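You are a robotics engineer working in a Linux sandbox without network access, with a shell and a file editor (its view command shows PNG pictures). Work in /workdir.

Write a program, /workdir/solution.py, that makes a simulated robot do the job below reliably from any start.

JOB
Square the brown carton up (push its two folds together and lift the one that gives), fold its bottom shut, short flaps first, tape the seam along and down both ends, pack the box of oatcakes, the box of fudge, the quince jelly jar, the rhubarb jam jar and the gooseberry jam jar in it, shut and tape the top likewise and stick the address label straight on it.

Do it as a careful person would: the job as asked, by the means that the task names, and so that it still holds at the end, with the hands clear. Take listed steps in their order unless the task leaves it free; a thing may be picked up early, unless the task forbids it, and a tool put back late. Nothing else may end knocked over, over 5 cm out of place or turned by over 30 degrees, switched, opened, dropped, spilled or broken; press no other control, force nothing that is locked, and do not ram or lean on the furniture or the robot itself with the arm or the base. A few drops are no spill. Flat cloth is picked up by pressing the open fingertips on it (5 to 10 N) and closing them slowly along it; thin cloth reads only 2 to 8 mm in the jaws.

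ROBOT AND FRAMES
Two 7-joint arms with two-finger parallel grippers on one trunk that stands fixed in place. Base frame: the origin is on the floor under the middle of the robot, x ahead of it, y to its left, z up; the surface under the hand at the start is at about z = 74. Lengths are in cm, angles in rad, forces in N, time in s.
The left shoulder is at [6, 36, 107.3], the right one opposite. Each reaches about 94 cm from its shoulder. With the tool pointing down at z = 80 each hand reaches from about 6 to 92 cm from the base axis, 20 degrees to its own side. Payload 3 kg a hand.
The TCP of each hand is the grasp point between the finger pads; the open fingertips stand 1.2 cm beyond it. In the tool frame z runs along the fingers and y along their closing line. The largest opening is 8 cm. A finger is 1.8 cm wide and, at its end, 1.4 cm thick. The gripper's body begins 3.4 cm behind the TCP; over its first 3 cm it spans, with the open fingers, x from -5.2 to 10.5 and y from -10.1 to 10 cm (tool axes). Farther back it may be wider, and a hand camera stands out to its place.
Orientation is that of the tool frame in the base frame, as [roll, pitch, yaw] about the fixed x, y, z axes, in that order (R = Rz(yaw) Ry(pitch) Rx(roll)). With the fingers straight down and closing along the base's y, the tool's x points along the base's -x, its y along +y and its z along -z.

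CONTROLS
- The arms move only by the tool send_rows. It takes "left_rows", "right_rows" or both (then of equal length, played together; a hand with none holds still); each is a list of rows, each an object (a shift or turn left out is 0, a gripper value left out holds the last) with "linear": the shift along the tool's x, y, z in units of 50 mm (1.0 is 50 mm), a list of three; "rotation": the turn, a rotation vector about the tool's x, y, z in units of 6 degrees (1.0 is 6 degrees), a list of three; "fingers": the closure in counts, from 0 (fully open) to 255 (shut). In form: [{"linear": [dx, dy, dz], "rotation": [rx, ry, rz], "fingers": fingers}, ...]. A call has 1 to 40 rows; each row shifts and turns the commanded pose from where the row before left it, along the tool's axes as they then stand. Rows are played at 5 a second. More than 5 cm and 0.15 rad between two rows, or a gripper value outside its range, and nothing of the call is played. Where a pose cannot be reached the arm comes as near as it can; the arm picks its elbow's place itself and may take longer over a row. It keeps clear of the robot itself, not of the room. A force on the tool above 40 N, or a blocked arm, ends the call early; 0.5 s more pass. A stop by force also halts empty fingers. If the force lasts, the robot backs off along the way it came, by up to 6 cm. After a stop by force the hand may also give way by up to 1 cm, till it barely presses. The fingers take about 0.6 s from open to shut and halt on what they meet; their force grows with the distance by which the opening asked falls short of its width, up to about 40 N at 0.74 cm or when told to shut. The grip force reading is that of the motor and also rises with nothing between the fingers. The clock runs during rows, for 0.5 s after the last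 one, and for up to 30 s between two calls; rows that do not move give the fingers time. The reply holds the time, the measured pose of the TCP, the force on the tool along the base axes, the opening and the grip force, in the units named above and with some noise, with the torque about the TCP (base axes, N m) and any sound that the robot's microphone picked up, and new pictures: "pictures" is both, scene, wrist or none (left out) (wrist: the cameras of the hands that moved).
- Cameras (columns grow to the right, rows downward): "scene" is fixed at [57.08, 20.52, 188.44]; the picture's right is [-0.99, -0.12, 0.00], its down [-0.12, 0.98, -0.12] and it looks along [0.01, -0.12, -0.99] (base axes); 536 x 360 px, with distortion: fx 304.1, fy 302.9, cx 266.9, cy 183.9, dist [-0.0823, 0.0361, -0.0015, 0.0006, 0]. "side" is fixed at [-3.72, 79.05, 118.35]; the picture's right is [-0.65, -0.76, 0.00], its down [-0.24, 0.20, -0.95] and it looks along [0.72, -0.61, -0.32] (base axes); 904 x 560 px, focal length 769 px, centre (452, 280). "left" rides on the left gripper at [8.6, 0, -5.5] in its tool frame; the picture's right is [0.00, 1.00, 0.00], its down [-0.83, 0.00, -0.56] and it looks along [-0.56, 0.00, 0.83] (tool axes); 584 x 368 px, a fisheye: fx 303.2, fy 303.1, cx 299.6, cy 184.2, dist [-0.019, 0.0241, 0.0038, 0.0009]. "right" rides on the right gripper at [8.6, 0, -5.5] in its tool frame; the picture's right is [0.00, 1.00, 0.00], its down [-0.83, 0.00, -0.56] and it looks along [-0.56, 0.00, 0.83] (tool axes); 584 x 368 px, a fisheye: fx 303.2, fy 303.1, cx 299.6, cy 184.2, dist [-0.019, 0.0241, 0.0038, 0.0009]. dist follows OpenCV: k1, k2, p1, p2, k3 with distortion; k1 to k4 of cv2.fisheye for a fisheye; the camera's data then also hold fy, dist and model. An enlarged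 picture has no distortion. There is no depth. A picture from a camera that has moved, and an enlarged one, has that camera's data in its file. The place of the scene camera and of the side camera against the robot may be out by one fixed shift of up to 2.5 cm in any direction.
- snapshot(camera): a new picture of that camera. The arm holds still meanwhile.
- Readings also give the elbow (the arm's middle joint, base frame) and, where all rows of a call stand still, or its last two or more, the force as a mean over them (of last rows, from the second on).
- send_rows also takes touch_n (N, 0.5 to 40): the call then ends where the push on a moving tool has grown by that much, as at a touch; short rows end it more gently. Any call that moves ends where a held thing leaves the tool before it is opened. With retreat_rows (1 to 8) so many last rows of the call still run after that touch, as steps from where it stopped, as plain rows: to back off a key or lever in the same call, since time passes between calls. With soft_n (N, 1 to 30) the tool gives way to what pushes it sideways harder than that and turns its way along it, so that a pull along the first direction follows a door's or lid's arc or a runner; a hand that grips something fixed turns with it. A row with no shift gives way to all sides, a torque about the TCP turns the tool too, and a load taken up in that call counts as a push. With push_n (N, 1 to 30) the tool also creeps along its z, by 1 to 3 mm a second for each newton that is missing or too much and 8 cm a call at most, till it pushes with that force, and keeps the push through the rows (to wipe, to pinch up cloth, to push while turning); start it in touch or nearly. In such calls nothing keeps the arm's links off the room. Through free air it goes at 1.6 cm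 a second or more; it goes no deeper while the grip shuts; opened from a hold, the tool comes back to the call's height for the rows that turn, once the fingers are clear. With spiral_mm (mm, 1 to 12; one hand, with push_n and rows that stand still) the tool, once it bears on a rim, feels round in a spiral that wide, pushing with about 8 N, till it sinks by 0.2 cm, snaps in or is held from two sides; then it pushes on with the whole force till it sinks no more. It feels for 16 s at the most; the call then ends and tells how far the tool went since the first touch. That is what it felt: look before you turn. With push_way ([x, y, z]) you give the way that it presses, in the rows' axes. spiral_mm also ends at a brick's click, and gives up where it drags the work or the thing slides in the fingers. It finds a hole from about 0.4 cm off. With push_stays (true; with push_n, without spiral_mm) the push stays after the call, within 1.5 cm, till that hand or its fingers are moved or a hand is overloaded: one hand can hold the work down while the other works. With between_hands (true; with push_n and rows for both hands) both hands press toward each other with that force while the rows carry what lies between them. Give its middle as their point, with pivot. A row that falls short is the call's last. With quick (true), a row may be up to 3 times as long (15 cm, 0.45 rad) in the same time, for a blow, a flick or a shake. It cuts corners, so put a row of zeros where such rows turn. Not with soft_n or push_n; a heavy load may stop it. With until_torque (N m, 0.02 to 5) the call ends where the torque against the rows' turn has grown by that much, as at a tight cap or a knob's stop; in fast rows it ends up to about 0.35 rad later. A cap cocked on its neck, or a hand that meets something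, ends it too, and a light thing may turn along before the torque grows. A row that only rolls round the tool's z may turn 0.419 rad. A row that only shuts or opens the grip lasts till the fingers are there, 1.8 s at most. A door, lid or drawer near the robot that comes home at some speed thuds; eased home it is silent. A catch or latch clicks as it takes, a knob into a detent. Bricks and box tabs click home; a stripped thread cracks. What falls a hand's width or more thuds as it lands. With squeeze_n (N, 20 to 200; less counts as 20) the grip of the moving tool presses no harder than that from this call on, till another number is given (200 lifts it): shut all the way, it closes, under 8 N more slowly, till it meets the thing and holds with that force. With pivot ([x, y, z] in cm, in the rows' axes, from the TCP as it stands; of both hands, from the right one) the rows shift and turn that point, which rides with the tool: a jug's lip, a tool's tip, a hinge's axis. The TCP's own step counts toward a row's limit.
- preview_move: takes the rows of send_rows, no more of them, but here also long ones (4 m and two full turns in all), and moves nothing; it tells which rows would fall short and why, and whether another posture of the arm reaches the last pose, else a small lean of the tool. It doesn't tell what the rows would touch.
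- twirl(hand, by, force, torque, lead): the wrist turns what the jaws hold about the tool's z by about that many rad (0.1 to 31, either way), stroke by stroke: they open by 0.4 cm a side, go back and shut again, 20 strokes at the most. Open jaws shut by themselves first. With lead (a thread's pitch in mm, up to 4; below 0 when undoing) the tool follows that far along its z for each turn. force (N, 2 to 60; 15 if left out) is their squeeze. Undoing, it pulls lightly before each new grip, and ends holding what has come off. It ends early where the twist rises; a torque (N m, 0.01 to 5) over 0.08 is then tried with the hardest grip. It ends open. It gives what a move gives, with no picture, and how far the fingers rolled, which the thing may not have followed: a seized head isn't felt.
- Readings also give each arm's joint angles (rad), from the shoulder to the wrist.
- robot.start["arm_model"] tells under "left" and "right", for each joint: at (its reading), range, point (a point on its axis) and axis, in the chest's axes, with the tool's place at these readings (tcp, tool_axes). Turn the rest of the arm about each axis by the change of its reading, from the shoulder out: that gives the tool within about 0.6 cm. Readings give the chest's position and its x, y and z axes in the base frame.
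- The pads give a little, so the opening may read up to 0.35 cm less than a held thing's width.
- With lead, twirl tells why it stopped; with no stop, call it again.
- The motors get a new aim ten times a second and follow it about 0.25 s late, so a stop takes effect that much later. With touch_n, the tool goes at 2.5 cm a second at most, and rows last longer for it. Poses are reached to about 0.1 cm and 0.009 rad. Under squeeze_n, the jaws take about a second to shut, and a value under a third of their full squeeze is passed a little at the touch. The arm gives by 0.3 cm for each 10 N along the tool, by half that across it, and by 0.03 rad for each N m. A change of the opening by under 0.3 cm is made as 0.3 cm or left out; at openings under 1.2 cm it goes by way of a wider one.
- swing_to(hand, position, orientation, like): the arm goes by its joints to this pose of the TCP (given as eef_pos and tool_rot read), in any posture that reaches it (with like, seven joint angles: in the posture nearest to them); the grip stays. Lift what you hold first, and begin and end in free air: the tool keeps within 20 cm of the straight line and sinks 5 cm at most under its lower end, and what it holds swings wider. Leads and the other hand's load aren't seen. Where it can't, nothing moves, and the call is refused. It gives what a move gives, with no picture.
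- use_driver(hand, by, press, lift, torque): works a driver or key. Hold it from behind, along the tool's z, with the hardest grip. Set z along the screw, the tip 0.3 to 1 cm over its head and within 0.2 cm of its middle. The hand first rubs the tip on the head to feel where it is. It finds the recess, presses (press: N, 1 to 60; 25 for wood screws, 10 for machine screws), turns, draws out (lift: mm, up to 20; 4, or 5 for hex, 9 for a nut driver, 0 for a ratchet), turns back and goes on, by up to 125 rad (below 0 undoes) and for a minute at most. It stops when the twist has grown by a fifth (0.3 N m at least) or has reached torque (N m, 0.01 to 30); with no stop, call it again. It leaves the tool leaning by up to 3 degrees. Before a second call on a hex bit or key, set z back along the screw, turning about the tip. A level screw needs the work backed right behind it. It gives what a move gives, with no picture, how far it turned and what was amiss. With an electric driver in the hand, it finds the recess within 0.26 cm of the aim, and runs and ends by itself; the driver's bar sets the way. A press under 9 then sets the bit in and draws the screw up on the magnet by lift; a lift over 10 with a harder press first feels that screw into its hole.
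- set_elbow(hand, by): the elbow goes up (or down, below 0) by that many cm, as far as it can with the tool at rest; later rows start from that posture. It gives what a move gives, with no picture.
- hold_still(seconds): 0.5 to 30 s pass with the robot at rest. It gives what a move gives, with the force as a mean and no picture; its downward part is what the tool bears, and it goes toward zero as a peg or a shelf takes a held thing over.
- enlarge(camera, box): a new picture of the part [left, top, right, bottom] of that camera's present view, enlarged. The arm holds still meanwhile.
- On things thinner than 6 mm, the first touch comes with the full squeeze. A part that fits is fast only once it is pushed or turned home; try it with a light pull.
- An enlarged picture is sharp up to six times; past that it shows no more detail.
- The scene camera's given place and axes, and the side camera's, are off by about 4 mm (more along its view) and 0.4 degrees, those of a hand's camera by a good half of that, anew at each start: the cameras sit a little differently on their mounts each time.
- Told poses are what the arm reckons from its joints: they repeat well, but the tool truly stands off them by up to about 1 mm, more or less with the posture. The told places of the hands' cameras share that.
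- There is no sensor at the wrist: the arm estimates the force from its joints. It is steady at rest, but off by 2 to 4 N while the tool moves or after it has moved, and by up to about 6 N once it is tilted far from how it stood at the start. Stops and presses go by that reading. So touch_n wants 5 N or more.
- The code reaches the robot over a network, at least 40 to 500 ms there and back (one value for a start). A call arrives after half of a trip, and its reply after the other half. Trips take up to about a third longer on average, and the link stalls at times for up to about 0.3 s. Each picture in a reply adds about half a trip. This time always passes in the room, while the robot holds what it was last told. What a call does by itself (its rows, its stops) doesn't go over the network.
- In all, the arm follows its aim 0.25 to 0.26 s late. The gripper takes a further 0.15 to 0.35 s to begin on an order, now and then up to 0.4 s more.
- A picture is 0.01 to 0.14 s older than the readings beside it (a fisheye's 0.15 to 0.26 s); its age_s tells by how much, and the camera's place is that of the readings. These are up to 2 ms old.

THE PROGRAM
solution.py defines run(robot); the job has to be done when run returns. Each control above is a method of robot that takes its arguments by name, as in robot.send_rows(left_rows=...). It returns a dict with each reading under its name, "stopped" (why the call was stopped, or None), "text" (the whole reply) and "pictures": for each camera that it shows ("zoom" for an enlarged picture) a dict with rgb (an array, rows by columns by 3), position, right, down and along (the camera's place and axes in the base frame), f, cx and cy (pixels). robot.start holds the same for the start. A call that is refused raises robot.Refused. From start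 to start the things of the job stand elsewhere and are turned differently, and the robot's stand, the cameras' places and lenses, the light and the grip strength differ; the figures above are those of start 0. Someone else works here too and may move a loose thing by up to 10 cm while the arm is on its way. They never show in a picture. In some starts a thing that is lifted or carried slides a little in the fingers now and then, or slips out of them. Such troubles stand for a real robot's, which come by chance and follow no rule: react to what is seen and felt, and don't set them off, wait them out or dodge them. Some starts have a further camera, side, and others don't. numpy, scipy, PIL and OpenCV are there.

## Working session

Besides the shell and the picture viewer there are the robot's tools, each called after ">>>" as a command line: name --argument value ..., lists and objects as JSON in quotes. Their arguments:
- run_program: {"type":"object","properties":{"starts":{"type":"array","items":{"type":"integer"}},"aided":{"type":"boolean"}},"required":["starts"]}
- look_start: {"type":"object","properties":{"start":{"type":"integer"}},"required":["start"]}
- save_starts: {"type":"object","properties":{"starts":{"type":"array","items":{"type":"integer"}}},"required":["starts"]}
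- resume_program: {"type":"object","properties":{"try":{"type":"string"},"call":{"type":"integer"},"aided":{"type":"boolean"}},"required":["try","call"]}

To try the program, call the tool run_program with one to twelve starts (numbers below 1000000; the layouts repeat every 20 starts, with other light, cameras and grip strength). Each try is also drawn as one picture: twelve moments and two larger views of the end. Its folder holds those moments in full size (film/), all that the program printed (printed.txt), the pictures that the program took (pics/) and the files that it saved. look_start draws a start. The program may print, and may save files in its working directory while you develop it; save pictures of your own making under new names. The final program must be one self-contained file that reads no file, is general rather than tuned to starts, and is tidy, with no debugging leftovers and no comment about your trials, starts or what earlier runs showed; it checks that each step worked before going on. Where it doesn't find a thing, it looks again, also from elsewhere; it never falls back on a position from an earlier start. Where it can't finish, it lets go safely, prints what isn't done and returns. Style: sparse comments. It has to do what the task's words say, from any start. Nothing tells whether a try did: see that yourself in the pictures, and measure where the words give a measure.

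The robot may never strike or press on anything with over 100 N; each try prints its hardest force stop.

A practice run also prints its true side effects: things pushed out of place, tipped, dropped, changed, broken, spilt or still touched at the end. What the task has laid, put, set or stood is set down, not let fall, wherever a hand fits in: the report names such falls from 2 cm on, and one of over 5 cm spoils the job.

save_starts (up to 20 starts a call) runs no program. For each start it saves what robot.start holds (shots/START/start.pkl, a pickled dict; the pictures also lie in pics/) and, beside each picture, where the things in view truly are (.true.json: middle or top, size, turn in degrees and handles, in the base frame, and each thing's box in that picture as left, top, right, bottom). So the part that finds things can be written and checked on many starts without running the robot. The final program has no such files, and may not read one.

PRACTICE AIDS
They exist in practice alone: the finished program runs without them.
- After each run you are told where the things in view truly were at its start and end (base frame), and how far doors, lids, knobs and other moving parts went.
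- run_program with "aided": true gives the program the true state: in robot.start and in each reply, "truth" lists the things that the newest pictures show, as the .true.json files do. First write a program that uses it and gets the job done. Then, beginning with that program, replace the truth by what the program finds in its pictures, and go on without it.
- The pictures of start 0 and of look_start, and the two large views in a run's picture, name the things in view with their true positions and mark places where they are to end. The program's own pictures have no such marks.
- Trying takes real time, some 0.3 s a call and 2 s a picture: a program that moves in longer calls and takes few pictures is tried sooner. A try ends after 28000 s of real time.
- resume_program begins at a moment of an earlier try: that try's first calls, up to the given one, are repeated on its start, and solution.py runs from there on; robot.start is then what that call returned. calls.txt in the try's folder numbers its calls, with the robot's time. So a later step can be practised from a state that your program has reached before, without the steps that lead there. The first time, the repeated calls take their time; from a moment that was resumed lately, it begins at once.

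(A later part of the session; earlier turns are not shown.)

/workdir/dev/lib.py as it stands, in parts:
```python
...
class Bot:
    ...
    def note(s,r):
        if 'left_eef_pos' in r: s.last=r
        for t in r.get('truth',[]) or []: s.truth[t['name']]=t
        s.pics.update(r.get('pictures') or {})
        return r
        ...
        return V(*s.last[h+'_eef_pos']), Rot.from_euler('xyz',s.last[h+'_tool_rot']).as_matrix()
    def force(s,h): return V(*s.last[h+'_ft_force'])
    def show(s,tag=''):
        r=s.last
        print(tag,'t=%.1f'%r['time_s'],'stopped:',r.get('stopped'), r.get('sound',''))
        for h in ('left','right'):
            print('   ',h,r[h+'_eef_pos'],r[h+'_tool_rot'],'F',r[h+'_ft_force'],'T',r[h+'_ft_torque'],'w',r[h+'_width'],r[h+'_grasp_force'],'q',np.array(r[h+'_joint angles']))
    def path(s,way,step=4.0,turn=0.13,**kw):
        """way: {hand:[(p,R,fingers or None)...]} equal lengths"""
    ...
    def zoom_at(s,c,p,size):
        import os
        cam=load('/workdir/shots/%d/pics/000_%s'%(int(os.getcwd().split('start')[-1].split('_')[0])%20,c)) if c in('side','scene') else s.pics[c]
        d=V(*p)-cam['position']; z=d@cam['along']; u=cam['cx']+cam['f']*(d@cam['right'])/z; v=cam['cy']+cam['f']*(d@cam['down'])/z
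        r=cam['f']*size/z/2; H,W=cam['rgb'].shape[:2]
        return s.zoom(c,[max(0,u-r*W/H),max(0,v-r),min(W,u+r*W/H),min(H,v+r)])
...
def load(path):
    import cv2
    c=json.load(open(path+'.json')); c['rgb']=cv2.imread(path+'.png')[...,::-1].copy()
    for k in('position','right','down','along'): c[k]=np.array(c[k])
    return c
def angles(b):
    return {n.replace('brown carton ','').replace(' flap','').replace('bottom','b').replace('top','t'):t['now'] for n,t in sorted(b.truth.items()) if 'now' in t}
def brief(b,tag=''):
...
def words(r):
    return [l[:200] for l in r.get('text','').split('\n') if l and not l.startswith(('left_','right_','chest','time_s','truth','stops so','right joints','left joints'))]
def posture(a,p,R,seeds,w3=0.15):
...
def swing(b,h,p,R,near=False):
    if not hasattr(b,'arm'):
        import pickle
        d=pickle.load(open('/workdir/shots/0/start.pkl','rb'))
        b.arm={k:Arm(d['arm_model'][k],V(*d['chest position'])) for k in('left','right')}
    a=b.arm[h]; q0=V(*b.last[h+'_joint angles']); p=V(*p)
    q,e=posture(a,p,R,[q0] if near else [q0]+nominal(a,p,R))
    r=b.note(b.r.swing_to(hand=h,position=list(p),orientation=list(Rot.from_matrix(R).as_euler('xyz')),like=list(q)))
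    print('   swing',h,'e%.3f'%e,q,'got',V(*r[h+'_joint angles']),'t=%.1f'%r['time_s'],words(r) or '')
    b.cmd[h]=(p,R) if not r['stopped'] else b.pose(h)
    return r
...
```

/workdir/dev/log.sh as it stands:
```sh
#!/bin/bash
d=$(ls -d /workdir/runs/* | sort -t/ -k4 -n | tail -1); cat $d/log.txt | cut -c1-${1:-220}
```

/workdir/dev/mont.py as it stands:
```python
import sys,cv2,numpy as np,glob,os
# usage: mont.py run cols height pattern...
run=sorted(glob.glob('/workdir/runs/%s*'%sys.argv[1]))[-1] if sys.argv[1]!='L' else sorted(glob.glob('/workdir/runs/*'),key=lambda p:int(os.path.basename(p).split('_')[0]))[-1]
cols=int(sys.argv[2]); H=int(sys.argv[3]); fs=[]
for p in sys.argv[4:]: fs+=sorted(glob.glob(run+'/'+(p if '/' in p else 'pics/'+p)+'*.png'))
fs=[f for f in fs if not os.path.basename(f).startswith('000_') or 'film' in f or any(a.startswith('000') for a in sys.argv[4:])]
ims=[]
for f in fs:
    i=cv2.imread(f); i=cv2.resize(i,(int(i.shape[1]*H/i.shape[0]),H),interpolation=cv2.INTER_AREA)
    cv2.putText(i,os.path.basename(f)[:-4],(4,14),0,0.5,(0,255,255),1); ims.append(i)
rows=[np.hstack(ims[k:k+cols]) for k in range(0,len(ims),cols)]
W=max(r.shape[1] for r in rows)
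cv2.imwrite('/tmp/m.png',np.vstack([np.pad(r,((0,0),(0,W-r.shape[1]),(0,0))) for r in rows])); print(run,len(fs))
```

```bash
mkdir -p /workdir/src; cd /workdir; grep -h "heard" runs/02[6-9]_start10/log.txt runs/03[01]_start10/log.txt | cut -c1-110 | head -8; grep -h -i "reach\|leant\|short" runs/0*/log.txt | cut -c1-330 | head -4
cat > src/core.py <<'E'
"""Erect, tape, pack, close and label a carton with two arms. Lengths in cm, angles in degrees."""
import math

import cv2
import numpy as np
from scipy.spatial.transform import Rotation

X, Y, Z = np.eye(3)
SIDE = {"left": 1, "right": -1}
TABLE = 74.0
OPEN, SHUT = 8.0, 0.0


class Trouble(Exception):
    """A step did not work."""


def vec(*values):
    return np.array(values, float)


def unit(v):
    return np.asarray(v, float) / np.linalg.norm(v)


def sin(angle):
    return math.sin(math.radians(angle))


def cos(angle):
    return math.cos(math.radians(angle))


def way(heading):
    return vec(cos(heading), sin(heading), 0)


def wrap(angle, period=360):
    return (angle + period / 2) % period - period / 2


def rot(axis, angle):
    return Rotation.from_rotvec(unit(axis) * math.radians(angle)).as_matrix()


def rotvec(matrix):
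    return Rotation.from_matrix(matrix).as_rotvec()


def frame(z, x):
    z = unit(z)
    x = unit(x - z * (x @ z))
    return np.column_stack([x, np.cross(z, x), z])


def leaning(out, tilt=0.0):
    """Tool axes: fingers down, camera towards `out`, the wrist leaning that way by `tilt`."""
    return frame(-Z * cos(tilt) - out * sin(tilt), out * cos(tilt) - Z * sin(tilt))


def placed(point, axes, spot, opening=None):
    """The pose that puts `spot` (tool frame) at `point`."""
    return point - axes @ spot, axes, opening


class Chain:
    """Kinematics of one arm, used to choose postures that are far from the joint limits."""

    def __init__(self, model, chest):
        self.rest = vec(*model["at"])
        self.low, self.high = np.array(model["range"]).T
        self.points = np.array(model["point"]) + chest
        self.axes = np.array([unit(a) for a in model["axis"]])
        self.tcp = vec(*model["tcp"]) + chest
        u, _, v = np.linalg.svd(np.array(model["tool_axes"]).T)
        self.tool = u @ v
        self.skew = [np.cross(np.eye(3), a) for a in self.axes]

    def forward(self, q):
        turn, shift = np.eye(3), np.zeros(3)
        points, axes = np.empty((7, 3)), np.empty((7, 3))
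        for i, (angle, k) in enumerate(zip(q - self.rest, self.skew)):
            points[i], axes[i] = turn @ self.points[i] + shift, turn @ self.axes[i]
            turn = turn @ (np.eye(3) + math.sin(angle) * k + (1 - math.cos(angle)) * k @ k)
            shift = points[i] - turn @ self.points[i]
        return turn @ self.tcp + shift, turn @ self.tool, points, axes

    def solve(self, position, axes, q):
        middle, half = (self.low + self.high) / 2, (self.high - self.low) / 2
        for i in range(60):
            p, r, points, joints = self.forward(q)
            miss = np.r_[(position - p) / 30, rotvec(axes @ r.T)]
            jacobian = np.r_[np.cross(joints, p - points).T / 30, joints.T]
            inverse = jacobian.T @ np.linalg.inv(jacobian @ jacobian.T + 1e-3 * np.eye(6))
            change = inverse @ miss
            if i < 48:
                strain = ((q - middle) / half) ** 5
                strain[2] += 0.15 * q[2]
                change -= 0.5 * (np.eye(7) - inverse @ jacobian) @ strain
            q = np.clip(q + change * min(1, 0.4 / (np.abs(change).max() + 1e-9)), self.low, self.high)
        return 100 * np.abs(miss).max() + (((q - middle) / half) ** 6).sum() / 6 + 0.075 * q[2] ** 2, q

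    def posture(self, position, axes):
        """Elbow-up joint angles for a pose."""
        wrist = position - 21 * axes[:, 2] - self.points[0]
        azimuth = math.atan2(wrist[1], wrist[0]) * np.sign(self.axes[0][2])
        seeds = [vec(azimuth, 0.2, 0, 2.2, j5, 1.0, j7) for j5, j7 in ((0, 0.5), (0, -2), (1.5, -1), (-1.5, -1))]
        return min((self.solve(position, axes, q) for q in seeds), key=lambda found: found[0])[1]


class Arms:
    """The robot's controls in terms of poses: (position, tool axes, opening or None)."""

    def __init__(self, robot, models):
        self.robot = robot
        self.state = robot.start
        self.sounds = []
        self.chains = {h: Chain(models[h], vec(*robot.start["chest position"])) for h in SIDE}
        self.aim = {h: self.pose(h) for h in SIDE}

    def pose(self, hand):
        axes = Rotation.from_euler("xyz", self.state[hand + "_tool_rot"]).as_matrix()
        return vec(*self.state[hand + "_eef_pos"]), axes

    def force(self, hand):
        return vec(*self.state[hand + "_ft_force"])

    def width(self, hand):
        return self.state[hand + "_width"]

    def note(self, reply):
        self.state = reply
        self.sounds += [line for line in reply["text"].splitlines() if "heard" in line]
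        return reply

    def rows(self, paths, step, turn):
        rows, trail = {h: [] for h in paths}, {h: [self.aim[h]] for h in paths}
        for poses in zip(*paths.values()):
            count = 1
            for hand, (position, axes, _) in zip(paths, poses):
                p, r = trail[hand][-1]
                need = max(np.linalg.norm(position - p) / step, np.linalg.norm(rotvec(r.T @ axes)) / turn)
                count = max(count, math.ceil(need - 1e-6))
            for hand, (position, axes, opening) in zip(paths, poses):
                p, r = trail[hand][-1]
                shift, twist = (position - p) / count, rotvec(r.T @ axes) / count
                for _ in range(count):
                    row = {"linear": list(r.T @ shift / 5), "rotation": list(twist / math.radians(6))}
                    if opening is not None:
                        row["fingers"] = int(round(255 * (1 - min(max(opening, 0), OPEN) / OPEN)))
                    p, r = p + shift, r @ Rotation.from_rotvec(twist).as_matrix()
                    rows[hand].append(row)
                    trail[hand].append((p, r))
        return rows, trail

    def move(self, paths, step=4.0, turn=0.14, **options):
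        """Go straight through the poses given for each hand. True if a touch ended the move."""
        rows, trail = self.rows(paths, step, turn)
        total = len(next(iter(rows.values())))
        for first in range(0, total, 40):
            reply = self.note(self.robot.send_rows(**{h + "_rows": rows[h][first:first + 40] for h in rows}, **options))
            if reply["stopped"]:
                for hand in paths:
                    self.aim[hand] = self.pose(hand)
                if "touch_n" in options and "passed its limit" not in reply["stopped"]:
                    return True
                raise Trouble(reply["stopped"])
            for hand in paths:
                self.aim[hand] = trail[hand][min(first + 40, total)]
                (p, r), (aimed, axes) = self.pose(hand), self.aim[hand]
                if np.linalg.norm(p - aimed) > 2.2 or np.linalg.norm(rotvec(r.T @ axes)) > 0.15:
                    self.aim[hand] = p, r
                    raise Trouble(f"the {hand} hand did not get where it was sent")
        return False

    def go(self, hand, *poses, **options):
        return self.move({hand: poses}, **options)

    def shifted(self, hand, shift, opening=None):
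        return self.aim[hand][0] + shift, self.aim[hand][1], opening

    def grip(self, hand, opening, **options):
        self.go(hand, *[self.shifted(hand, 0, opening)] * 2, **options)
        return self.width(hand)

    def swing(self, hand, pose, halvings=2):
        """A move through free air that also resets the arm's posture."""
        position, axes = pose[:2]
        euler = Rotation.from_matrix(axes).as_euler("xyz")
        like = self.chains[hand].posture(position, axes)
        try:
            reply = self.robot.swing_to(hand=hand, position=list(position), orientation=list(euler), like=list(like))
        except self.robot.Refused as refusal:
            if not halvings:
                raise Trouble(str(refusal))
            p, r = self.pose(hand)
            self.swing(hand, ((p + position) / 2, r @ Rotation.from_rotvec(rotvec(r.T @ axes) / 2).as_matrix()), halvings - 1)
            return self.swing(hand, pose, halvings - 1)
        self.note(reply)
        self.aim[hand] = self.pose(hand)
        if reply["stopped"]:
            raise Trouble(reply["stopped"])
E
cat > dev/build.py <<'E'
import sys,os
# usage: build.py [tail]   -> solution.py
parts=[open('/workdir/src/%s.py'%n).read().rstrip()+'\n' for n in ('core','sight','job') if os.path.exists('/workdir/src/%s.py'%n)]
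s='\n\n'.join(parts)
if len(sys.argv)>1: s+='\n\n'+open('/workdir/dev/harness.py').read()+'\n'+open(sys.argv[1]).read()
open('/workdir/solution.py','w').write(s)
compile(s,'solution.py','exec')
E
cat > dev/harness.py <<'E'
import sys,os,pickle,traceback,time
np.set_printoptions(precision=2,suppress=True,linewidth=170)
LOG=open('log.txt','w',buffering=1)
def log(*a): print(*a,file=LOG)
START=int(os.getcwd().split('start')[-1].split('_')[0]) if 'start' in os.getcwd() else 0
MODELS=pickle.load(open('/workdir/shots/%d/start.pkl'%(START%20),'rb'))['arm_model']
TRUTH={}; NOW={}; VERBOSE=[True]
def _truth(r):
    if r.get('truth'):
        NOW.clear(); NOW.update({t['name']:t for t in r['truth']}); TRUTH.update(NOW)
def words(r): return [l[:150] for l in r.get('text','').split('\n') if l and not l.startswith(('left_','right_','chest','time_s','truth','stops so','right joints','left joints'))]
def tstr():
    c=NOW.get('brown carton',{})
    return '%s %s/%s '%(c.get('centre'),c.get('yaw'),c.get('tilt'))+' '.join('%s=%.0f'%(''.join(w[0] for w in n.split()[2:4]).replace('bw','Bw'),t['now']) for n,t in sorted(NOW.items()) if 'now' in t)
_note=Arms.note; LAST={}; NCALL=[0]
def note(self,r):
    old=self.state; _note(self,r); _truth(r); NCALL[0]+=1
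    f=[x for x in traceback.extract_stack()[:-1] if x.name not in ('move','go','grip','swing','note','<lambda>')][-1]
    s='%s:%d t=%.0f'%(f.name,f.lineno,r['time_s'])
    for h in SIDE:
        if np.abs(vec(*r[h+'_eef_pos'])-old[h+'_eef_pos']).max()>.05 or abs(r[h+'_width']-old[h+'_width'])>.1:
            q=vec(*r[h+'_joint angles']); ch=self.chains[h]; m=np.minimum(q-ch.low,ch.high-q)
            s+=' %s%s F%s w%.1f'%(h[0].upper(),np.round(r[h+'_eef_pos'],1),np.round(r[h+'_ft_force']).astype(int),r[h+'_width'])+(' j%d:%.2f'%(m.argmin()+1,m.min()) if m.min()<.12 else '')+(' q3=%.1f'%q[2] if abs(q[2])>1 else '')
    t=tstr() if NOW else ''
    if t!=LAST.get('t'): s+=' | '+t; LAST['t']=t
    if VERBOSE[0] or words(r): log(s,*words(r))
    return r
Arms.note=note
def zoom(robot,c,p,size):
    import json
    cam=json.load(open('/workdir/shots/%d/pics/000_%s.json'%(START%20,c))); H,W=cv2.imread('/workdir/shots/%d/pics/000_%s.png'%(START%20,c)).shape[:2]
    d=vec(*p)-cam['position']; z=d@cam['along']; u=cam['cx']+cam['f']*(d@cam['right'])/z; v=cam['cy']+cam['f']*(d@cam['down'])/z; r=cam['f']*size/z/2
    _truth(robot.enlarge(camera=c,box=[int(b) for b in (max(0,u-r*W/H),max(0,v-r),min(W,u+r*W/H),min(H,v+r))]))
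def run(robot):
    _truth(robot.start)
    try: trial(robot)
    except Exception as e: log('FAILED',traceback.format_exc()[-700:])
E
```

```text
10.7 ['heard: rip'] F [ 3.7  0.3 -1.3] T [ 0.19 -0.93 -0.41] w 2.18 L [-3.3  0.1  6.6]
-3.5 ['heard: rip'] F [ 3.2 -1.5 -1.7] T [ 0.16 -0.76 -0.32] w 2.18 L [-4.   0.4  6.9]
-2 ['heard: rip'] F [ 2.1 -0.9 -2.7] T [ 0.23 -0.74 -0.49] w 2.18 L [-4.2  0.5  6.9]
(9, 0.8) ['heard: rip'] F [ 2.1 -1.7  7.2] T [ 0.17 -0.3  -0.03] w 2.18 L [-2.4 -0.8  3.4]
(7, 0.8) ['heard: rip'] F [1.2 0.5 5. ] T [ 0.18 -0.18 -0.02] w 2.18 L [-2.2 -0.9  3.1]
(5, 0.8) ['heard: rip'] F [ 1.7 -2.   8.1] T [-0.09 -0.06  0.14] w 2.18 L [-2.5 -1.   3.3]
(0, 0.8) ['heard: rip, rip'] F [0.9 0.2 4.7] T [ 0.    0.23 -0.19] w 2.18 L [0.5 1.2 0.2]
(-5, 0.8) ['heard: rip'] F [ 1.  -0.4  5. ] T [-0.11 -0.18  0.07] w 2.18 L [0.6 1.1 0.3]
left hand would fall short: row 2 (row 2: the arm is stretched; short by 111.7 cm and 0.0 rad; no clear posture reaches the last pose from here)
 t=52.2 ['right hand out of reach, approached as far as the arm can: row 30 (row 30: joint 1, 2 at its end (1 is at the shoulder); short by 1.4 cm and 0.087 rad)', "right joints allow a turn about the tool's z of: [3.316, -2.269]", 'stops so far: 1, the hardest at 45 N'] L[52.6 27.7 94.9] F[-0.2  1.3  0.1] w4.90 R[ 34.4  -3.7 10
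 t=54.8 ["right hand out of reach, approached as far as the arm can: row 2 (row 2: the arm would meet the robot's body; short by 1.5 cm and 0.0 rad)", "right joints allow a turn about the tool's z of: [0.0, -2.443]", 'stops so far: 1, the hardest at 45 N'] L[52.6 27.7 94.9] F[-0.2  1.   0.1] w4.90 R[ 37.1  -3.8 102.6] F[-1.7 -1.
50 t=115.7 ['right hand out of reach, approached as far as the arm can: row 3 (row 3: the arm would meet the other arm; short by 0.7 cm and 0.0 rad)'] L[50.2  3.6 91.9] F[0.1 2.5 3.1] w8.00 R[54.5 -4.8 96.4] F[-0.3 -5.7  3.3] w1.76 OFF 1.7
```

```bash
cd /workdir; cat > src/job.py <<'E'
# Points of the hand, in the tool frame.
TIP = vec(0, 0, 1.2)
BLOCK = vec(-5.25, 0, -4.6)
FINGER = 0.9

# Height of the long flaps' hinges when the carton stands bottom up, and upright.
BOTTOM_UP, UPRIGHT = 90.7, 83.8

# The tape gun's grip and roller, in its own frame on the table.
GUN_GRIP = vec(-4.6, -1.6, 2.9)
GUN_ROLLER = vec(14.15, -5.1, 2.9)


class Job:
    def __init__(self, robot, models):
        self.arms = Arms(robot, models)
        self.centre, self.heading = np.zeros(3), 0.0

    # The carton's frame: x along the seam away from the robot, y to the left, z as in the base.

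    @property
    def along(self):
        return way(self.heading)

    @property
    def left(self):
        return way(self.heading + 90)

    def at(self, x, y, z):
        return self.centre + self.along * x + self.left * y + Z * z

    def out(self, hand):
        return self.left * SIDE[hand]

    def ready_pose(self, hand, height=112.0):
        return self.at(0, 14 * SIDE[hand], height), leaning(self.out(hand), 5), None

    def ready(self, *hands):
        """Rise, and take up a fresh posture beside the carton."""
        arms = self.arms
        arms.move({h: [arms.shifted(h, Z * max(0, 106 - arms.aim[h][0][2]))] for h in hands})
        for hand in hands:
            arms.swing(hand, self.ready_pose(hand))

    def both(self, pose, values, **options):
        return self.arms.move({h: [pose(h, *np.atleast_1d(v)) for v in values] for h in SIDE}, **options)

    # Flaps. An angle is 0 when the flap stands in line with its wall and 90 when it is shut.

    @staticmethod
    def flap_axes(out, angle):
        """Directions from the hinge to the free edge, and out of the flap's outer face."""
        return Z * cos(angle) - out * sin(angle), out * cos(angle) + Z * sin(angle)

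    def edge_press(self, hinge, out, angle, tilt, depth, axes=None, opening=4.2):
        """The rubber ends of the fingers bear on the free edge, which keeps the light carton from sliding."""
        up, face = self.flap_axes(out, angle)
        axes = leaning(out, tilt) if axes is None else axes
        half = FINGER if opening else 1.4
        lateral = out * cos(tilt) - Z * sin(tilt)
        if angle + tilt <= 90:
            return placed(hinge + up * (7 - depth) + face * 0.35 - lateral * 0.17, axes, TIP, opening)
        return placed(hinge + up * (7.17 - depth - half) + face * 0.35 - lateral * half, axes, TIP, opening)

    def face_push(self, hinge, out, angle, tilt):
        up, face = self.flap_axes(out, angle)
        return placed(hinge + up * 5.6 + face * (0.35 + FINGER * abs(cos(angle + tilt))), leaning(out, tilt), TIP, 4.2)

    def crease_short_flaps(self, level):
        arms = self.arms
        axes = leaning(self.left)
        for end in (-1, 1):
            out = self.along * end
            hinge = self.at(10 * end, 2, level - 0.35)

            def press(angle, depth):
                return self.edge_press(hinge, out, angle, 0, depth, axes, SHUT)
            arms.go("left", press(0, -4), press(0, -1))
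            arms.go("left", *[press(a, np.interp(a, [20, 60], [0.35, 0.1])) for a in (0, 4, 8, 14, 20, 28, 36, 45, 55, 65, 78, 90, 98, 106)], step=0.6)
            arms.go("left", *[press(a, 0) for a in (95, 80, 65, 50, 35)], (self.at(5 * end, 2, level + 12), axes, None), step=1.5)

    def fold_long_flaps(self, level, splayed):
        arms = self.arms
        axes = leaning(self.left)

        def fold(hand, angles):
            hinge, out = self.at(0, 7 * SIDE[hand], level), self.out(hand)
            if splayed:
                return [self.face_push(hinge, out, a, np.interp(a, [-60, 20], [35, 45])) for a in angles]
            return [self.edge_press(hinge, out, a, np.interp(a, [0, 37], [23, 45]), 0.45) for a in angles]

        def begin(hand, last):
            out = self.out(hand)
            if splayed:
                first = fold(hand, [-85])[0]
                arms.go(hand, (first[0] + out * 4 + Z * 10, *first[1:]), (first[0] + out * 3.5, *first[1:]))
                arms.go(hand, *fold(hand, np.linspace(-85, last, 14)), step=1.0)
            else:
                first = fold(hand, [0])[0]
                arms.go(hand, (first[0] + Z * 5, *first[1:]), (first[0] + Z * 1.4, *first[1:]))
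                arms.go(hand, *fold(hand, [0, 5, 10, 15, 20, 28, 35, last]), step=0.6)

        def leave(hand, angles):
            path = fold(hand, angles)
            arms.go(hand, *path, (path[-1][0] + Z * 5 + self.out(hand) * 4, *path[-1][1:]), step=1.5)

        arms.go("left", (self.at(0, 3.7, level + 12), axes, OPEN), (self.at(0, 3.7, level + 7), axes, OPEN))
        arms.go("left", (self.at(0, 3.7, level + 1.1), axes, OPEN), step=1.5)
        begin("right", 41)
        arms.go("left", (self.at(0, 3.9, level + 5), axes, OPEN), (self.at(0, 4.2, level + 9.5), axes, OPEN),
                (self.at(0, 10, level + 13), axes, 4.2), step=2)
        arms.go("right", *fold("right", [48, 55, 65, 75, 85, 91]), step=0.8)
        begin("left", 52)
        leave("right", [80, 65, 50, 35])
        arms.go("right", self.ready_pose("right"))
        arms.go("left", *fold("left", [65, 75, 85, 91]), step=0.8)
        leave("left", [80, 65, 50, 35])

    def hold_shut(self, level):
        """One finger on each long flap, at the near end of the seam."""
        arms = self.arms
        axes = leaning(-self.along, 35)

        def hold(angle):
            y, z = 7 - 5.6 * sin(angle) + 0.35 * cos(angle), 5.6 * cos(angle) + 0.35 * sin(angle)
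            return placed(self.at(-7, 0, level + z), axes, TIP + X * FINGER, 2 * y)
        arms.go("left", arms.shifted("left", Z * 5, OPEN))
        arms.swing("left", (hold(30)[0] + Z * 10, axes))
        arms.go("left", (hold(30)[0] + Z * 2, axes, OPEN))
        arms.go("left", *[hold(a) for a in (30, 40, 50, 60, 70, 80, 88, 92, 96)], step=0.7)

    # Tape.

    def take_gun(self):
        arms = self.arms
        place, heading = self.see_gun()
        grip, axes = place + rot(Z, heading) @ GUN_GRIP, leaning(-way(heading))
        arms.swing("right", (grip + Z * 28, axes))
        arms.go("right", (grip + Z * 5, axes, 4.8))
        arms.go("right", (grip, axes, 4.8), step=1.5)
        arms.grip("right", SHUT)
        self.gun_home = grip, axes
        arms.go("right", arms.shifted("right", Z * 30), step=3)

    def return_gun(self):
        arms = self.arms
        grip, axes = self.gun_home
        arms.swing("right", (grip + Z * 30, axes))
        arms.go("right", (grip + Z * 2, axes, None))
        arms.go("right", (grip - Z * 0.5, axes, None), step=0.4, touch_n=6)
        arms.grip("right", 4.8)
        arms.go("right", arms.shifted("right", Z * 26))

    def tape(self, level):
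        arms = self.arms
        roller = leaning(-X).T @ (GUN_ROLLER - GUN_GRIP)

        def gun(x, z, lean, y=0):
            return placed(self.at(x, y, level + 0.35 + z), rot(self.left, -lean) @ frame(self.left, Z), roller)

        def steady(height):
            return placed(self.at(4, 5.5, level + 0.35 + height), leaning(self.left, 45), TIP + X * FINGER, OPEN)
        arms.swing("right", gun(10, 94 - level, 10, -14))
        arms.go("right", gun(13.5, 94 - level, 10, -4), gun(13.5, 1, 10), gun(13, -5.1, 10))
        arms.go("right", gun(10.7, -5.1, 10), gun(10.7, 0, 10), gun(10.5, 0.5, 10), gun(10, 0.8, 10), gun(4.5, 0.8, 10), step=0.5)
        arms.go("left", arms.shifted("left", Z * 4 - self.along), arms.shifted("left", Z * 10 + self.left * 22, OPEN))
        arms.swing("left", (steady(14)[0] + self.left * 12, steady(0)[1]))
        arms.go("right", gun(0, 0.8, 12), gun(-5, 0.8, 22), gun(-9, 0.8, 38), step=0.8)
        arms.go("left", steady(4), steady(1))
        arms.go("left", steady(-0.6), step=0.4)
        arms.go("right", gun(-10.5, 0.8, 50), gun(-12.4, 0.6, 58), gun(-12.4, -1.3, 60), step=0.5)
        arms.go("right", gun(-11, -1.3, 60), gun(-11, -5.1, 60), step=0.4)
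        arms.go("right", *[gun(-11.1, -5.1, lean) for lean in (55, 50, 46, 42, 38)], step=0.5)
        arms.go("right", gun(-14, -5, 38), gun(-14, 4, 30), step=2)
        arms.go("left", steady(5), (steady(14)[0] + self.left * 12, *steady(0)[1:]))
        arms.go("right", gun(-4, 94 - level, 20, -6), gun(8, 94 - level, 10, -16))

    # Turning over.

    def lay_down(self):
        """Squeeze the carton between the hands' bodies and turn its opening towards the robot."""
        def squeeze(hand, pitch, gap, height):
            point = self.at(0, 0, height) + rot(self.left, pitch + 45) @ (Z * 1.5 - self.along * 3)
            axes = rot(self.left, pitch) @ leaning(self.out(hand), 25)
            return placed(point + self.out(hand) * (7.35 + gap), axes, BLOCK, SHUT)
        self.both(squeeze, [(-20, 5, 104), (-45, 3, 96), (-45, 2, 85.9)])
        self.both(squeeze, [(-45, -0.9, 85.9)], step=0.5)
        self.both(squeeze, [(-45, -0.9, 91.5)], step=1.5)
        self.both(squeeze, [(p, -0.9, 91.5) for p in np.linspace(-45, 45, 13)[1:]])
        self.both(squeeze, [(45, -0.9, 85.5)], step=1.5)
        self.both(squeeze, [(45, -0.9, 84.25), (45, 0.5, 84.25)], step=0.5)
        self.both(squeeze, [(45, 3, 84.25), (45, 4, 96), (10, 6, 108)])

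    def stand_upright(self, centre):
        arms = self.arms

        def hold(middle, pitch, back=0, opening=None):
            turn = rot(self.left, pitch)
            return middle + turn @ (-self.along * (10.2 + back) - self.left * 7.17), turn @ frame(self.along, Z), opening
        middle = self.at(0, 0, 84.35)
        arms.swing("right", hold(middle + Z * 20, 20, 5))
        arms.go("right", hold(middle + Z * 10, 0, 5, 4.2), hold(middle, 0, 5, 4.2))
        arms.go("right", hold(middle, 0, 0, 4.2), step=1.5)
        arms.grip("right", SHUT)
        arms.go("right", hold(middle + Z * 5, 0), step=1.5)
        arms.go("right", *[hold(middle + Z * 5, p) for p in np.linspace(0, 90, 13)[1:]], hold(centre + Z * 81, 90), step=2)
        arms.go("right", hold(centre + Z * 78.9, 90), step=0.5)
        arms.grip("right", 4.2)
        arms.go("right", arms.shifted("right", Z * 8))
        self.centre = centre

    # Packing.

    def splay(self):
        """Bend both long flaps out at once, so that their forces cancel."""
        def push(hand, angle, clear):
            up, face = self.flap_axes(self.out(hand), angle)
            point = self.at(0, 7 * SIDE[hand], UPRIGHT) + up * 5.2 - face * (clear + FINGER * abs(cos(angle + 15)))
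            return placed(point + Z * max(0, clear - 1.5) * 6, leaning(self.out(hand), 15), TIP, SHUT)
        self.both(push, [(0, 1.5 + 0.01), (0, 1.5)])

    def put_in(self, name, x, y, heading, pitch):
        pass
E
python3 - <<'E'
s=open('/workdir/src/job.py').read()
i=s.index('    def splay(self):')
s=s[:i]+'''    def splay(self):
        """Bend both long flaps out at once, so that their forces cancel."""
        def push(hand, angle, clear=0, rise=0):
            up, face = self.flap_axes(self.out(hand), angle)
            point = self.at(0, 7 * SIDE[hand], UPRIGHT + rise) + up * 5.2 - face * (clear + FINGER * abs(cos(angle + 15)))
            return placed(point, leaning(self.out(hand), 15), TIP, SHUT)
        self.both(push, [(0, 1.2, 6), (0, 1.2, 0)])
        self.both(push, range(0, -136, -15), step=1.0)
        self.both(push, [(-110, 0, 0), (-85, 0, 0), (-60, 0, 0), (-50, 0, 6)], step=2)

    def put_in(self, name, x, y, heading, pitch=0.0, offset=0.0):
        """Carry an item by its top; the camera ends up towards `heading` of the carton's frame."""
        arms = self.arms
        width, height = ITEMS[name]
        place, turned = self.see_item(name)
        final = self.heading + heading
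        first = final if turned is None else 120 + wrap(turned - 120, 180)

        def hand(point, towards, opening=None):
            return placed(point + way(towards) * offset, leaning(way(towards), pitch), TIP, opening)
        grip = place * vec(1, 1, 0) + Z * (74.4 + height - 2.0)
        arms.go("left", hand(grip * vec(1, 1, 0) + Z * 98, first, width + 2))
        arms.go("left", hand(grip + Z * 3.5, first), hand(grip, first), step=2.5)
        arms.grip("left", SHUT, squeeze_n=20)
        high = 99 - grip[2]
        turns = np.linspace(first, final, 5)
        path = [grip + Z * high + (self.at(x, y, 99) - grip - Z * high) * t for t in np.linspace(0, 1, 5)]
        arms.go("left", *[hand(p, t) for p, t in zip(path, turns)], step=3, turn=0.14)
        arms.go("left", hand(self.at(x, y, 83), final), step=2.5)
        arms.go("left", hand(self.at(x, y, 79.5 + 0.035 * abs(pitch)), final), step=0.8)
        arms.grip("left", width + 0.5)
        arms.go("left", hand(self.at(x, y, 82), final), step=1.5)
        if turned is not None:
            arms.go("left", hand(self.at(x, 2.2, 82), final, SHUT), hand(self.at(x, 2.2, 82), final), hand(self.at(x, 2.2, 79.5), final), step=1.5)
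            arms.go("left", hand(self.at(x, -1.2, 79.5), final), step=0.4)
            arms.go("left", hand(self.at(x, 0, 82), final), step=1.5)
        arms.go("left", arms.shifted("left", Z * 16))

    def pack(self):
        self.put_in("box of oatcakes", -4.4, -2.0, 0, 0, 0.4)
        self.put_in("box of fudge", 5.2, -2.0, 180, 0, 1.2)
        self.put_in("quince jelly jar", 5.3, 1.5, 180, 10)
        self.put_in("rhubarb jam jar", 0, 1.5, 180, -8)
        self.put_in("gooseberry jam jar", -5.3, 1.5, 0, 10)
'''
s=s.replace('\n\nclass Job:','''
ITEMS = {"box of oatcakes": (4.0, 6.0), "box of fudge": (4.0, 5.5), "quince jelly jar": (4.8, 6.2),
         "rhubarb jam jar": (4.8, 6.2), "gooseberry jam jar": (4.8, 6.2)}


class Job:''')
open('/workdir/src/job.py','w').write(s)
E
cat >> dev/harness.py <<'E'
class Aided(Job):
    def see_gun(self):
        t=TRUTH.get('red tape gun') or dict(centre=[57.4,-34.2,0],yaw=0); return vec(*t['centre'][:2],74),t['yaw']
    def see_item(self,name):
        t=TRUTH[name]; log(name,t['centre'],t['size'],t['yaw'])
        return vec(*t['centre']),(None if 'jar' in name else t['yaw']+(90 if t['size'][0]<t['size'][1] else 0))
    def truth_carton(self,snap=True):
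        if snap: _truth(self.arms.robot.snapshot(camera='scene'))
        t=TRUTH['brown carton']; self.heading=wrap(t['yaw'],180); p=vec(*t['centre'][:2],0)
        front=rot(Z,t['yaw'])@X
        c=[p+self.left*7.17*s for s in (1,-1)]; self.centre=min(c,key=lambda q:np.linalg.norm(q-self.centre))
        log('carton',self.centre,self.heading,{k:v['centre'] for k,v in NOW.items() if k in('brown carton inside','brown carton back wall')})
    def items(self): log({k[:8]:(v['centre'],v['yaw'],v['tilt']) for k,v in NOW.items() if 'box of' in k or ' jar' in k})
E
cat > /tmp/t.py <<'E'
def trial(robot):
    j=Aided(robot,MODELS); j.centre=vec(50.5,1.1,0); j.heading=-1
    j.ready('left','right'); j.lay_down(); zoom(robot,'side',j.at(0,0,85),50)
    j.ready('left','right')
    j.stand_upright(j.centre); j.ready('right'); j.truth_carton(); zoom(robot,'side',j.at(0,0,85),50)
    j.splay(); j.ready('left','right'); j.truth_carton(); zoom(robot,'side',j.at(0,0,85),50)
E
python3 dev/build.py /tmp/t.py
```

```text
(no output)
```

>>> resume_program --try "runs/034_start10" --call 162 --aided true

```text
start 10: the program ran to its end; ended at 297 s after 26 calls; force stops 0; side effects: none; picture: runs/039_start10/film.png
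truly, at the start (base frame, cm): brown carton middle [50.5, -1.3, 74.2], turned -94.0 degrees; box of oatcakes middle [65.4, 41.2, 77.4], turned -73.0 degrees; brown carton inside top [46.3, -1.0, 81.3], turned -94.0 degrees; box of fudge middle [59.1, 31.9, 77.1], turned -73.0 degrees; quince jelly jar middle [46.0, 37.8, 77.5], turned -73.0 degrees; rhubarb jam jar middle [49.7, 29.5, 77.5], turned -73.0 degrees; gooseberry jam jar middle [54.6, 40.5, 77.5], turned -73.0 degrees; address label middle [55.2, -48.4, 81.5], turned -92.0 degrees; preserves tray middle [56.4, 36.4, 74.5], turned -73.0 degrees; brown carton left bottom flap middle [42.7, 2.3, 74.8], turned to 0.0 degrees (shut 90.0, open 0.0); brown carton front bottom flap middle [42.1, -0.7, 74.2], turned to 0.0 degrees (shut 90.0, open 0.0); brown carton back bottom flap middle [41.1, -14.6, 75.1], turned to 0.0 degrees (shut 90.0, open 0.0); brown carton left wall middle [50.7, 1.7, 74.8], turned to 2.0 degrees (shut 90.0, open 0.0); brown carton back wall middle [49.5, -15.2, 75.1], turned to 178.0 degrees (shut 90.0, open 0.0); brown carton right bottom flap middle [41.3, -17.7, 74.4], turned to -0.0 degrees (shut 90.0, open 0.0); brown carton left top flap middle [58.6, 1.1, 74.8], turned to 0.0 degrees (shut 90.0, open 0.0)
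truly, at the end (base frame, cm): brown carton middle [49.8, 8.4, 79.0], turned -1.0 degrees; box of oatcakes middle [65.4, 41.2, 77.4], turned -73.0 degrees; brown carton inside top [49.7, 1.2, 74.8], turned -1.0 degrees; box of fudge middle [59.1, 31.9, 77.1], turned -73.0 degrees; quince jelly jar middle [46.0, 37.8, 77.5], turned -73.0 degrees; rhubarb jam jar middle [49.7, 29.5, 77.5], turned -73.0 degrees; gooseberry jam jar middle [54.6, 40.5, 77.5], turned -73.0 degrees; address label middle [55.2, -48.4, 81.5], turned -92.0 degrees; brown carton back top flap middle [50.2, -6.0, 87.4], turned to -0.1 degrees (shut 90.0, open 0.0); brown carton front top flap middle [49.8, 8.3, 87.4], turned to 1.1 degrees (shut 90.0, open 0.0); brown carton right top flap middle [60.2, 1.0, 87.0], turned to 0.0 degrees (shut 90.0, open 0.0); brown carton left top flap middle [39.8, 1.4, 87.0], turned to 0.3 degrees (shut 90.0, open 0.0); brown carton back wall middle [50.2, -6.0, 79.0], turned to 92.6 degrees (shut 90.0, open 0.0); brown carton right wall middle [60.2, 1.0, 79.0], turned to 87.4 degrees (shut 90.0, open 0.0); brown carton left wall middle [39.8, 1.4, 79.0], turned to 87.4 degrees (shut 90.0, open 0.0); brown carton front bottom flap middle [49.8, 4.8, 74.2], turned to 90.0 degrees (shut 90.0, open 0.0)
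truly, parts that move: brown carton left bottom flap turns from 90 (shut) to 0 (open) degrees: 0 at the start, 0 to 89.7 on the way, 89.7 at the end; brown carton front bottom flap turns from 90 (shut) to 0 (open) degrees: 0 at the start, 0 to 90 on the way, 90 at the end; brown carton back bottom flap turns from 90 (shut) to 0 (open) degrees: 0 at the start, 0 to 90 on the way, 90 at the end; brown carton left wall turns from 90 (shut) to 0 (open) degrees: 2 at the start, 2 to 87.4 on the way, 87.4 at the end; brown carton back wall turns from 90 (shut) to 0 (open) degrees: 178 at the start, 92.6 to 178 on the way, 92.6 at the end; brown carton right bottom flap turns from 90 (shut) to 0 (open) degrees: -0 at the start, -0 to 89.7 on the way, 89.7 at the end; brown carton left top flap turns from 90 (shut) to 0 (open) degrees: 0 at the start, 0 to 0.3 on the way, 0.3 at the end; brown carton front top flap turns from 90 (shut) to 0 (open) degrees: 1.8 at the start, 1.1 to 1.8 on the way, 1.1 at the end
```

```bash
cd /workdir; dev/log.sh 230; python3 dev/mont.py L 3 280 '*zoom'
```

```text
ready:248 t=245 L[ 54.8  19.  106. ] F[-1  1 -1] w8.0 R[ 54.2 -35.9 105.9] F[1 0 0] w4.9 | [50.7, 8.7, 85.9] 179.0/90 bb=90 fb=90 ft=2 lb=90 lw=87 rb=90 rw=87
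ready:250 t=247 L[ 50.7  15.1 112. ] F[ 0  0 -1] w8.0 R[ 54.2 -35.9 106. ] F[ 1 -1 -2] w4.9 | [50.7, 8.7, 85.9] 179.0/90 bb=90 fb=90 lb=90 lw=87 rb=90 rw=87
ready:250 t=250 R[ 50.2 -12.9 112. ] F[ 1 -1  0] w4.9 | [50.7, 8.7, 85.9] 179.0/90 bb=90 Bw=93 fb=90 ft=2 lb=90 lw=87 rb=90 rw=87
both:253 t=257 L[52.2 13.3 82.8] F[-1  0  0] w0.0 q3=1.9 R[ 51.7 -11.2  82.8] F[ 0  0 -1] w0.0 q3=-2.0 | [50.7, 8.7, 85.9] 179.0/90 bb=90 bt=1 Bw=93 fb=90 ft=2 lb=90 lt=0 lw=87
both:253 t=259 L[52.1 11.  82.9] F[-2 16 -1] w0.0 q3=1.9 R[51.9 -8.8 82.8] F[ -2 -17  -1] w0.0 q3=-1.9 | [50.7, 8.4, 86.0] -180.0/90 bb=90 bt=1 Bw=93 fb=90 ft=1 lb=90 lt=0 lw=87
both:253 t=260 L[52.2 11.  88.5] F[ 0 15 -1] w0.0 q3=1.8 R[51.8 -8.8 88.5] F[  0 -18  -4] w0.0 q3=-1.8 | [50.7, 8.4, 91.6] 180.0/90 bb=90 bt=1 Bw=93 fb=90 ft=1 lb=90 lt=0 lw=87
both:253 t=263 L[47.8 11.  90. ] F[ 2 16  0] w0.0 q3=2.0 R[47.4 -8.6 90. ] F[ -2 -16  -3] w0.0 q3=-1.7 | [50.9, 8.4, 91.4] -83.0/91 bb=90 bt=1 Bw=93 fb=90 ft=1 lb=90 lt=0 lw=87
both:253 t=265 L[47.7 11.  83.9] F[ 1 16  1] w0.0 q3=2.1 R[47.4 -8.6 84. ] F[ -1 -16  -1] w0.0 q3=-1.8 | [50.8, 8.4, 85.4] -76.0/91 bb=90 bt=1 Bw=93 fb=90 ft=1 lb=90 lt=0 lw=87
both:253 t=266 L[47.6 11.8 82.7] F[1 0 0] w0.0 q3=2.1 R[47.2 -9.6 82.8] F[-1  2 -1] w0.0 q3=-1.9 | [50.8, 8.4, 84.4] -92.0/93 bb=90 bt=1 Bw=93 fb=90 ft=1 lb=90 lt=0 lw=87
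both:253 t=269 L[ 49.2  17.2 105.1] F[-1  1  1] w0.0 q3=1.2 R[ 48.5 -15.1 105. ] F[-2 -1 -1] w0.0 q3=-1.3 | [50.8, 8.4, 84.4] -92.0/93 bb=90 bt=1 Bw=93 fb=90 ft=1 rb=90 rt=-0 rw=87
ready:248 t=270 L[ 49.1  17.3 106. ] F[ 0  1 -1] w0.0 q3=1.2 R[ 48.5 -15.1 106.1] F[-3 -3 -5] w0.0 q3=-1.3
ready:250 t=273 L[ 50.8  15.  112. ] F[0 0 2] w0.0
ready:250 t=276 L[ 50.7  15.1 112. ] F[0 0 1] w0.0 R[ 50.2 -12.9 112. ] F[-2 -2  2] w0.0
stand_upright:408 t=279 R[ 36.   -5.8 109.5] F[ 1 -2 -3] w0.0
stand_upright:409 t=281 R[35.  -5.8 84.4] F[ 2 -2 -1] w4.2 | [50.8, 8.4, 84.4] -92.0/93 bb=90 bt=1 Bw=93 ft=1 lt=0 lw=87 rt=-0 rw=87
stand_upright:410 t=282 R[40.1 -5.9 84.4] F[ 1  0 -1] w4.2
stand_upright:411 t=284 R[40.1 -5.9 84.5] F[0 0 2] w0.3 | [50.5, 8.4, 84.4] -98.0/92 bb=90 bt=0 Bw=93 ft=1 lt=0 lw=87 rt=-0 rw=87
stand_upright:412 t=285 R[40.  -5.9 89.4] F[ 1  0 -2] w0.3 | [50.7, 8.3, 88.7] -136.0/90 bb=90 bt=0 Bw=93 ft=1 lt=0 lw=87 rt=-0 rw=87
stand_upright:413 t=289 R[50.4 -6.1 91.2] F[-2  0  1] w0.3 | [50.0, 8.1, 80.2] -1.0/88 bb=90 bt=-2 Bw=93 ft=1 lt=0 lw=87 rt=0 rw=87
stand_upright:414 t=291 R[50.3 -6.  89.4] F[ 0 -1  6] w0.3 | [49.8, 8.4, 79.0] -1.0/90 bb=90 bt=-0 Bw=93 ft=1 lt=0 lw=87 rb=90 rt=0 rw=87
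stand_upright:415 t=292 R[50.3 -6.  89.4] F[ 0  0 -1] w4.2
stand_upright:416 t=293 R[50.3 -6.1 97. ] F[-2 -2 -3] w4.2
ready:248 t=294 R[ 50.4  -6.1 106. ] F[ 0  0 -2] w4.2
ready:250 t=297 R[ 50.2 -13.  112. ] F[-1 -1 -1] w4.2 | [49.8, 8.4, 79.0] -1.0/90 bb=90 bt=-0 Bw=93 fb=90 ft=1 lt=0 lw=87 rt=0 rw=87
FAILED Traceback (most recent call last):
  File "solution.py", line 502, in run
    try: trial(robot)
         ~~~~~^^^^^^^
  File "solution.py", line 522, in trial
    j.stand_upright(j.centre); j.ready('right'); j.truth_carton(); zoom(robot,'side',j.at(0,0,85),50)
                                                 ~~~~~~~~~~~~~~^^
  File "solution.py", line 515, in truth_carton
    log('carton',self.centre,self.heading,{k:v['centre'] for k,v in NOW.items() if k in('brown carton inside','brown carton back wall')})
                                             ~^^^^^^^^^^
KeyError: 'centre'

/workdir/runs/039_start10 1
```

```bash
cd /workdir
sed -i "s/{k:v\['centre'\] for k,v in NOW.items() if k in('brown carton inside','brown carton back wall')}/NOW.get('brown carton inside',{}).get('top')/" dev/harness.py
tail -2 runs/039_start10/calls.txt | cut -c1-150
cat > /tmp/t.py <<'E'
def trial(robot):
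    j=Aided(robot,MODELS); j.centre=vec(50,1.2,0); j.heading=-1
    for n,c,s in (('box of oatcakes',[65.4,41.2,77.4],[10,4,6]),('box of fudge',[59.1,31.9,77.1],[4,7.5,5.5]),('quince jelly jar',[46,37.8,77.5],[5,5,6]),('rhubarb jam jar',[49.7,29.5,77.5],[5,5,6]),('gooseberry jam jar',[54.6,40.5,77.5],[5,5,6])): TRUTH.setdefault(n,dict(centre=c,size=s,yaw=-73))
    j.splay(); j.ready('left','right'); j.truth_carton(); zoom(robot,'side',j.at(0,0,85),50)
    j.arms.go('right',(j.at(0,-30,112),leaning(-Y),None))
    put=j.put_in
    def put2(*a): put(*a); j.arms.go('left',(j.at(0,25,104),j.arms.aim['left'][1],None)); zoom(robot,'scene',j.at(0,0,80),35); j.truth_carton(False); j.items()
    j.put_in=put2
    j.pack()
E
python3 dev/build.py /tmp/t.py
```

```text
187 297.2 s swing_to
188 297.2 s snapshot
```

>>> resume_program --try "runs/039_start10" --call 188 --aided true

```text
start 10: the program ran to its end; ended at 344 s after 24 calls; force stops 0; side effects: none; picture: runs/040_start10/film.png
truly, at the start (base frame, cm): brown carton middle [50.5, -1.3, 74.2], turned -94.0 degrees; box of oatcakes middle [65.4, 41.2, 77.4], turned -73.0 degrees; brown carton inside top [46.3, -1.0, 81.3], turned -94.0 degrees; box of fudge middle [59.1, 31.9, 77.1], turned -73.0 degrees; quince jelly jar middle [46.0, 37.8, 77.5], turned -73.0 degrees; rhubarb jam jar middle [49.7, 29.5, 77.5], turned -73.0 degrees; gooseberry jam jar middle [54.6, 40.5, 77.5], turned -73.0 degrees; address label middle [55.2, -48.4, 81.5], turned -92.0 degrees; preserves tray middle [56.4, 36.4, 74.5], turned -73.0 degrees; brown carton left bottom flap middle [42.7, 2.3, 74.8], turned to 0.0 degrees (shut 90.0, open 0.0); brown carton front bottom flap middle [42.1, -0.7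, 74.2], turned to 0.0 degrees (shut 90.0, open 0.0); brown carton back bottom flap middle [41.1, -14.6, 75.1], turned to 0.0 degrees (shut 90.0, open 0.0); brown carton left wall middle [50.7, 1.7, 74.8], turned to 2.0 degrees (shut 90.0, open 0.0); brown carton back wall middle [49.5, -15.2, 75.1], turned to 178.0 degrees (shut 90.0, open 0.0); brown carton right bottom flap middle [41.3, -17.7, 74.4], turned to -0.0 degrees (shut 90.0, open 0.0); brown carton left top flap middle [58.6, 1.1, 74.8], turned to 0.0 degrees (shut 90.0, open 0.0)
truly, at the end (base frame, cm): brown carton middle [49.6, 7.0, 79.0], turned -1.0 degrees; box of oatcakes middle [45.1, -2.1, 77.7], turned 179.0 degrees; brown carton inside top [49.5, -0.2, 74.8], turned -1.0 degrees; box of fudge middle [59.1, 31.9, 77.1], turned -73.0 degrees; quince jelly jar middle [46.0, 37.8, 77.5], turned -73.0 degrees; rhubarb jam jar middle [49.7, 29.5, 77.5], turned -73.0 degrees; gooseberry jam jar middle [54.6, 40.5, 77.5], turned -73.0 degrees; address label middle [55.2, -48.4, 81.5], turned -92.0 degrees; brown carton front top flap middle [49.6, 10.3, 85.1], turned to -69.1 degrees (shut 90.0, open 0.0); preserves tray middle [56.4, 36.4, 74.5], turned -73.0 degrees; brown carton back top flap middle [50.0, -10.7, 85.1], turned to -69.2 degrees (shut 90.0, open 0.0); brown carton right top flap middle [60.0, -0.3, 87.0], turned to 0.0 degrees (shut 90.0, open 0.0); brown carton left top flap middle [39.6, -0.1, 87.0], turned to 0.3 degrees (shut 90.0, open 0.0); red tape gun middle [57.4, -34.2, 76.9], turned 0.0 degrees; brown carton right wall middle [60.0, -0.3, 79.0], turned to 87.4 degrees (shut 90.0, open 0.0); brown carton front bottom flap middle [49.6, 3.4, 74.2], turned to 90.0 degrees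 (shut 90.0, open 0.0)
truly, parts that move: brown carton left bottom flap turns from 90 (shut) to 0 (open) degrees: 0 at the start, 0 to 89.7 on the way, 89.7 at the end; brown carton front bottom flap turns from 90 (shut) to 0 (open) degrees: 0 at the start, 0 to 90 on the way, 90 at the end; brown carton back bottom flap turns from 90 (shut) to 0 (open) degrees: 0 at the start, 0 to 90 on the way, 90 at the end; brown carton left wall turns from 90 (shut) to 0 (open) degrees: 2 at the start, 2 to 87.4 on the way, 87.4 at the end; brown carton back wall turns from 90 (shut) to 0 (open) degrees: 178 at the start, 92.6 to 178 on the way, 92.6 at the end; brown carton right bottom flap turns from 90 (shut) to 0 (open) degrees: -0 at the start, -0 to 89.7 on the way, 89.7 at the end; brown carton left top flap turns from 90 (shut) to 0 (open) degrees: 0 at the start, 0 to 0.3 on the way, 0.3 at the end; brown carton front top flap turns from 90 (shut) to 0 (open) degrees: 1.8 at the start, -136.1 to 1.8 on the way, -69.1 at the end
```

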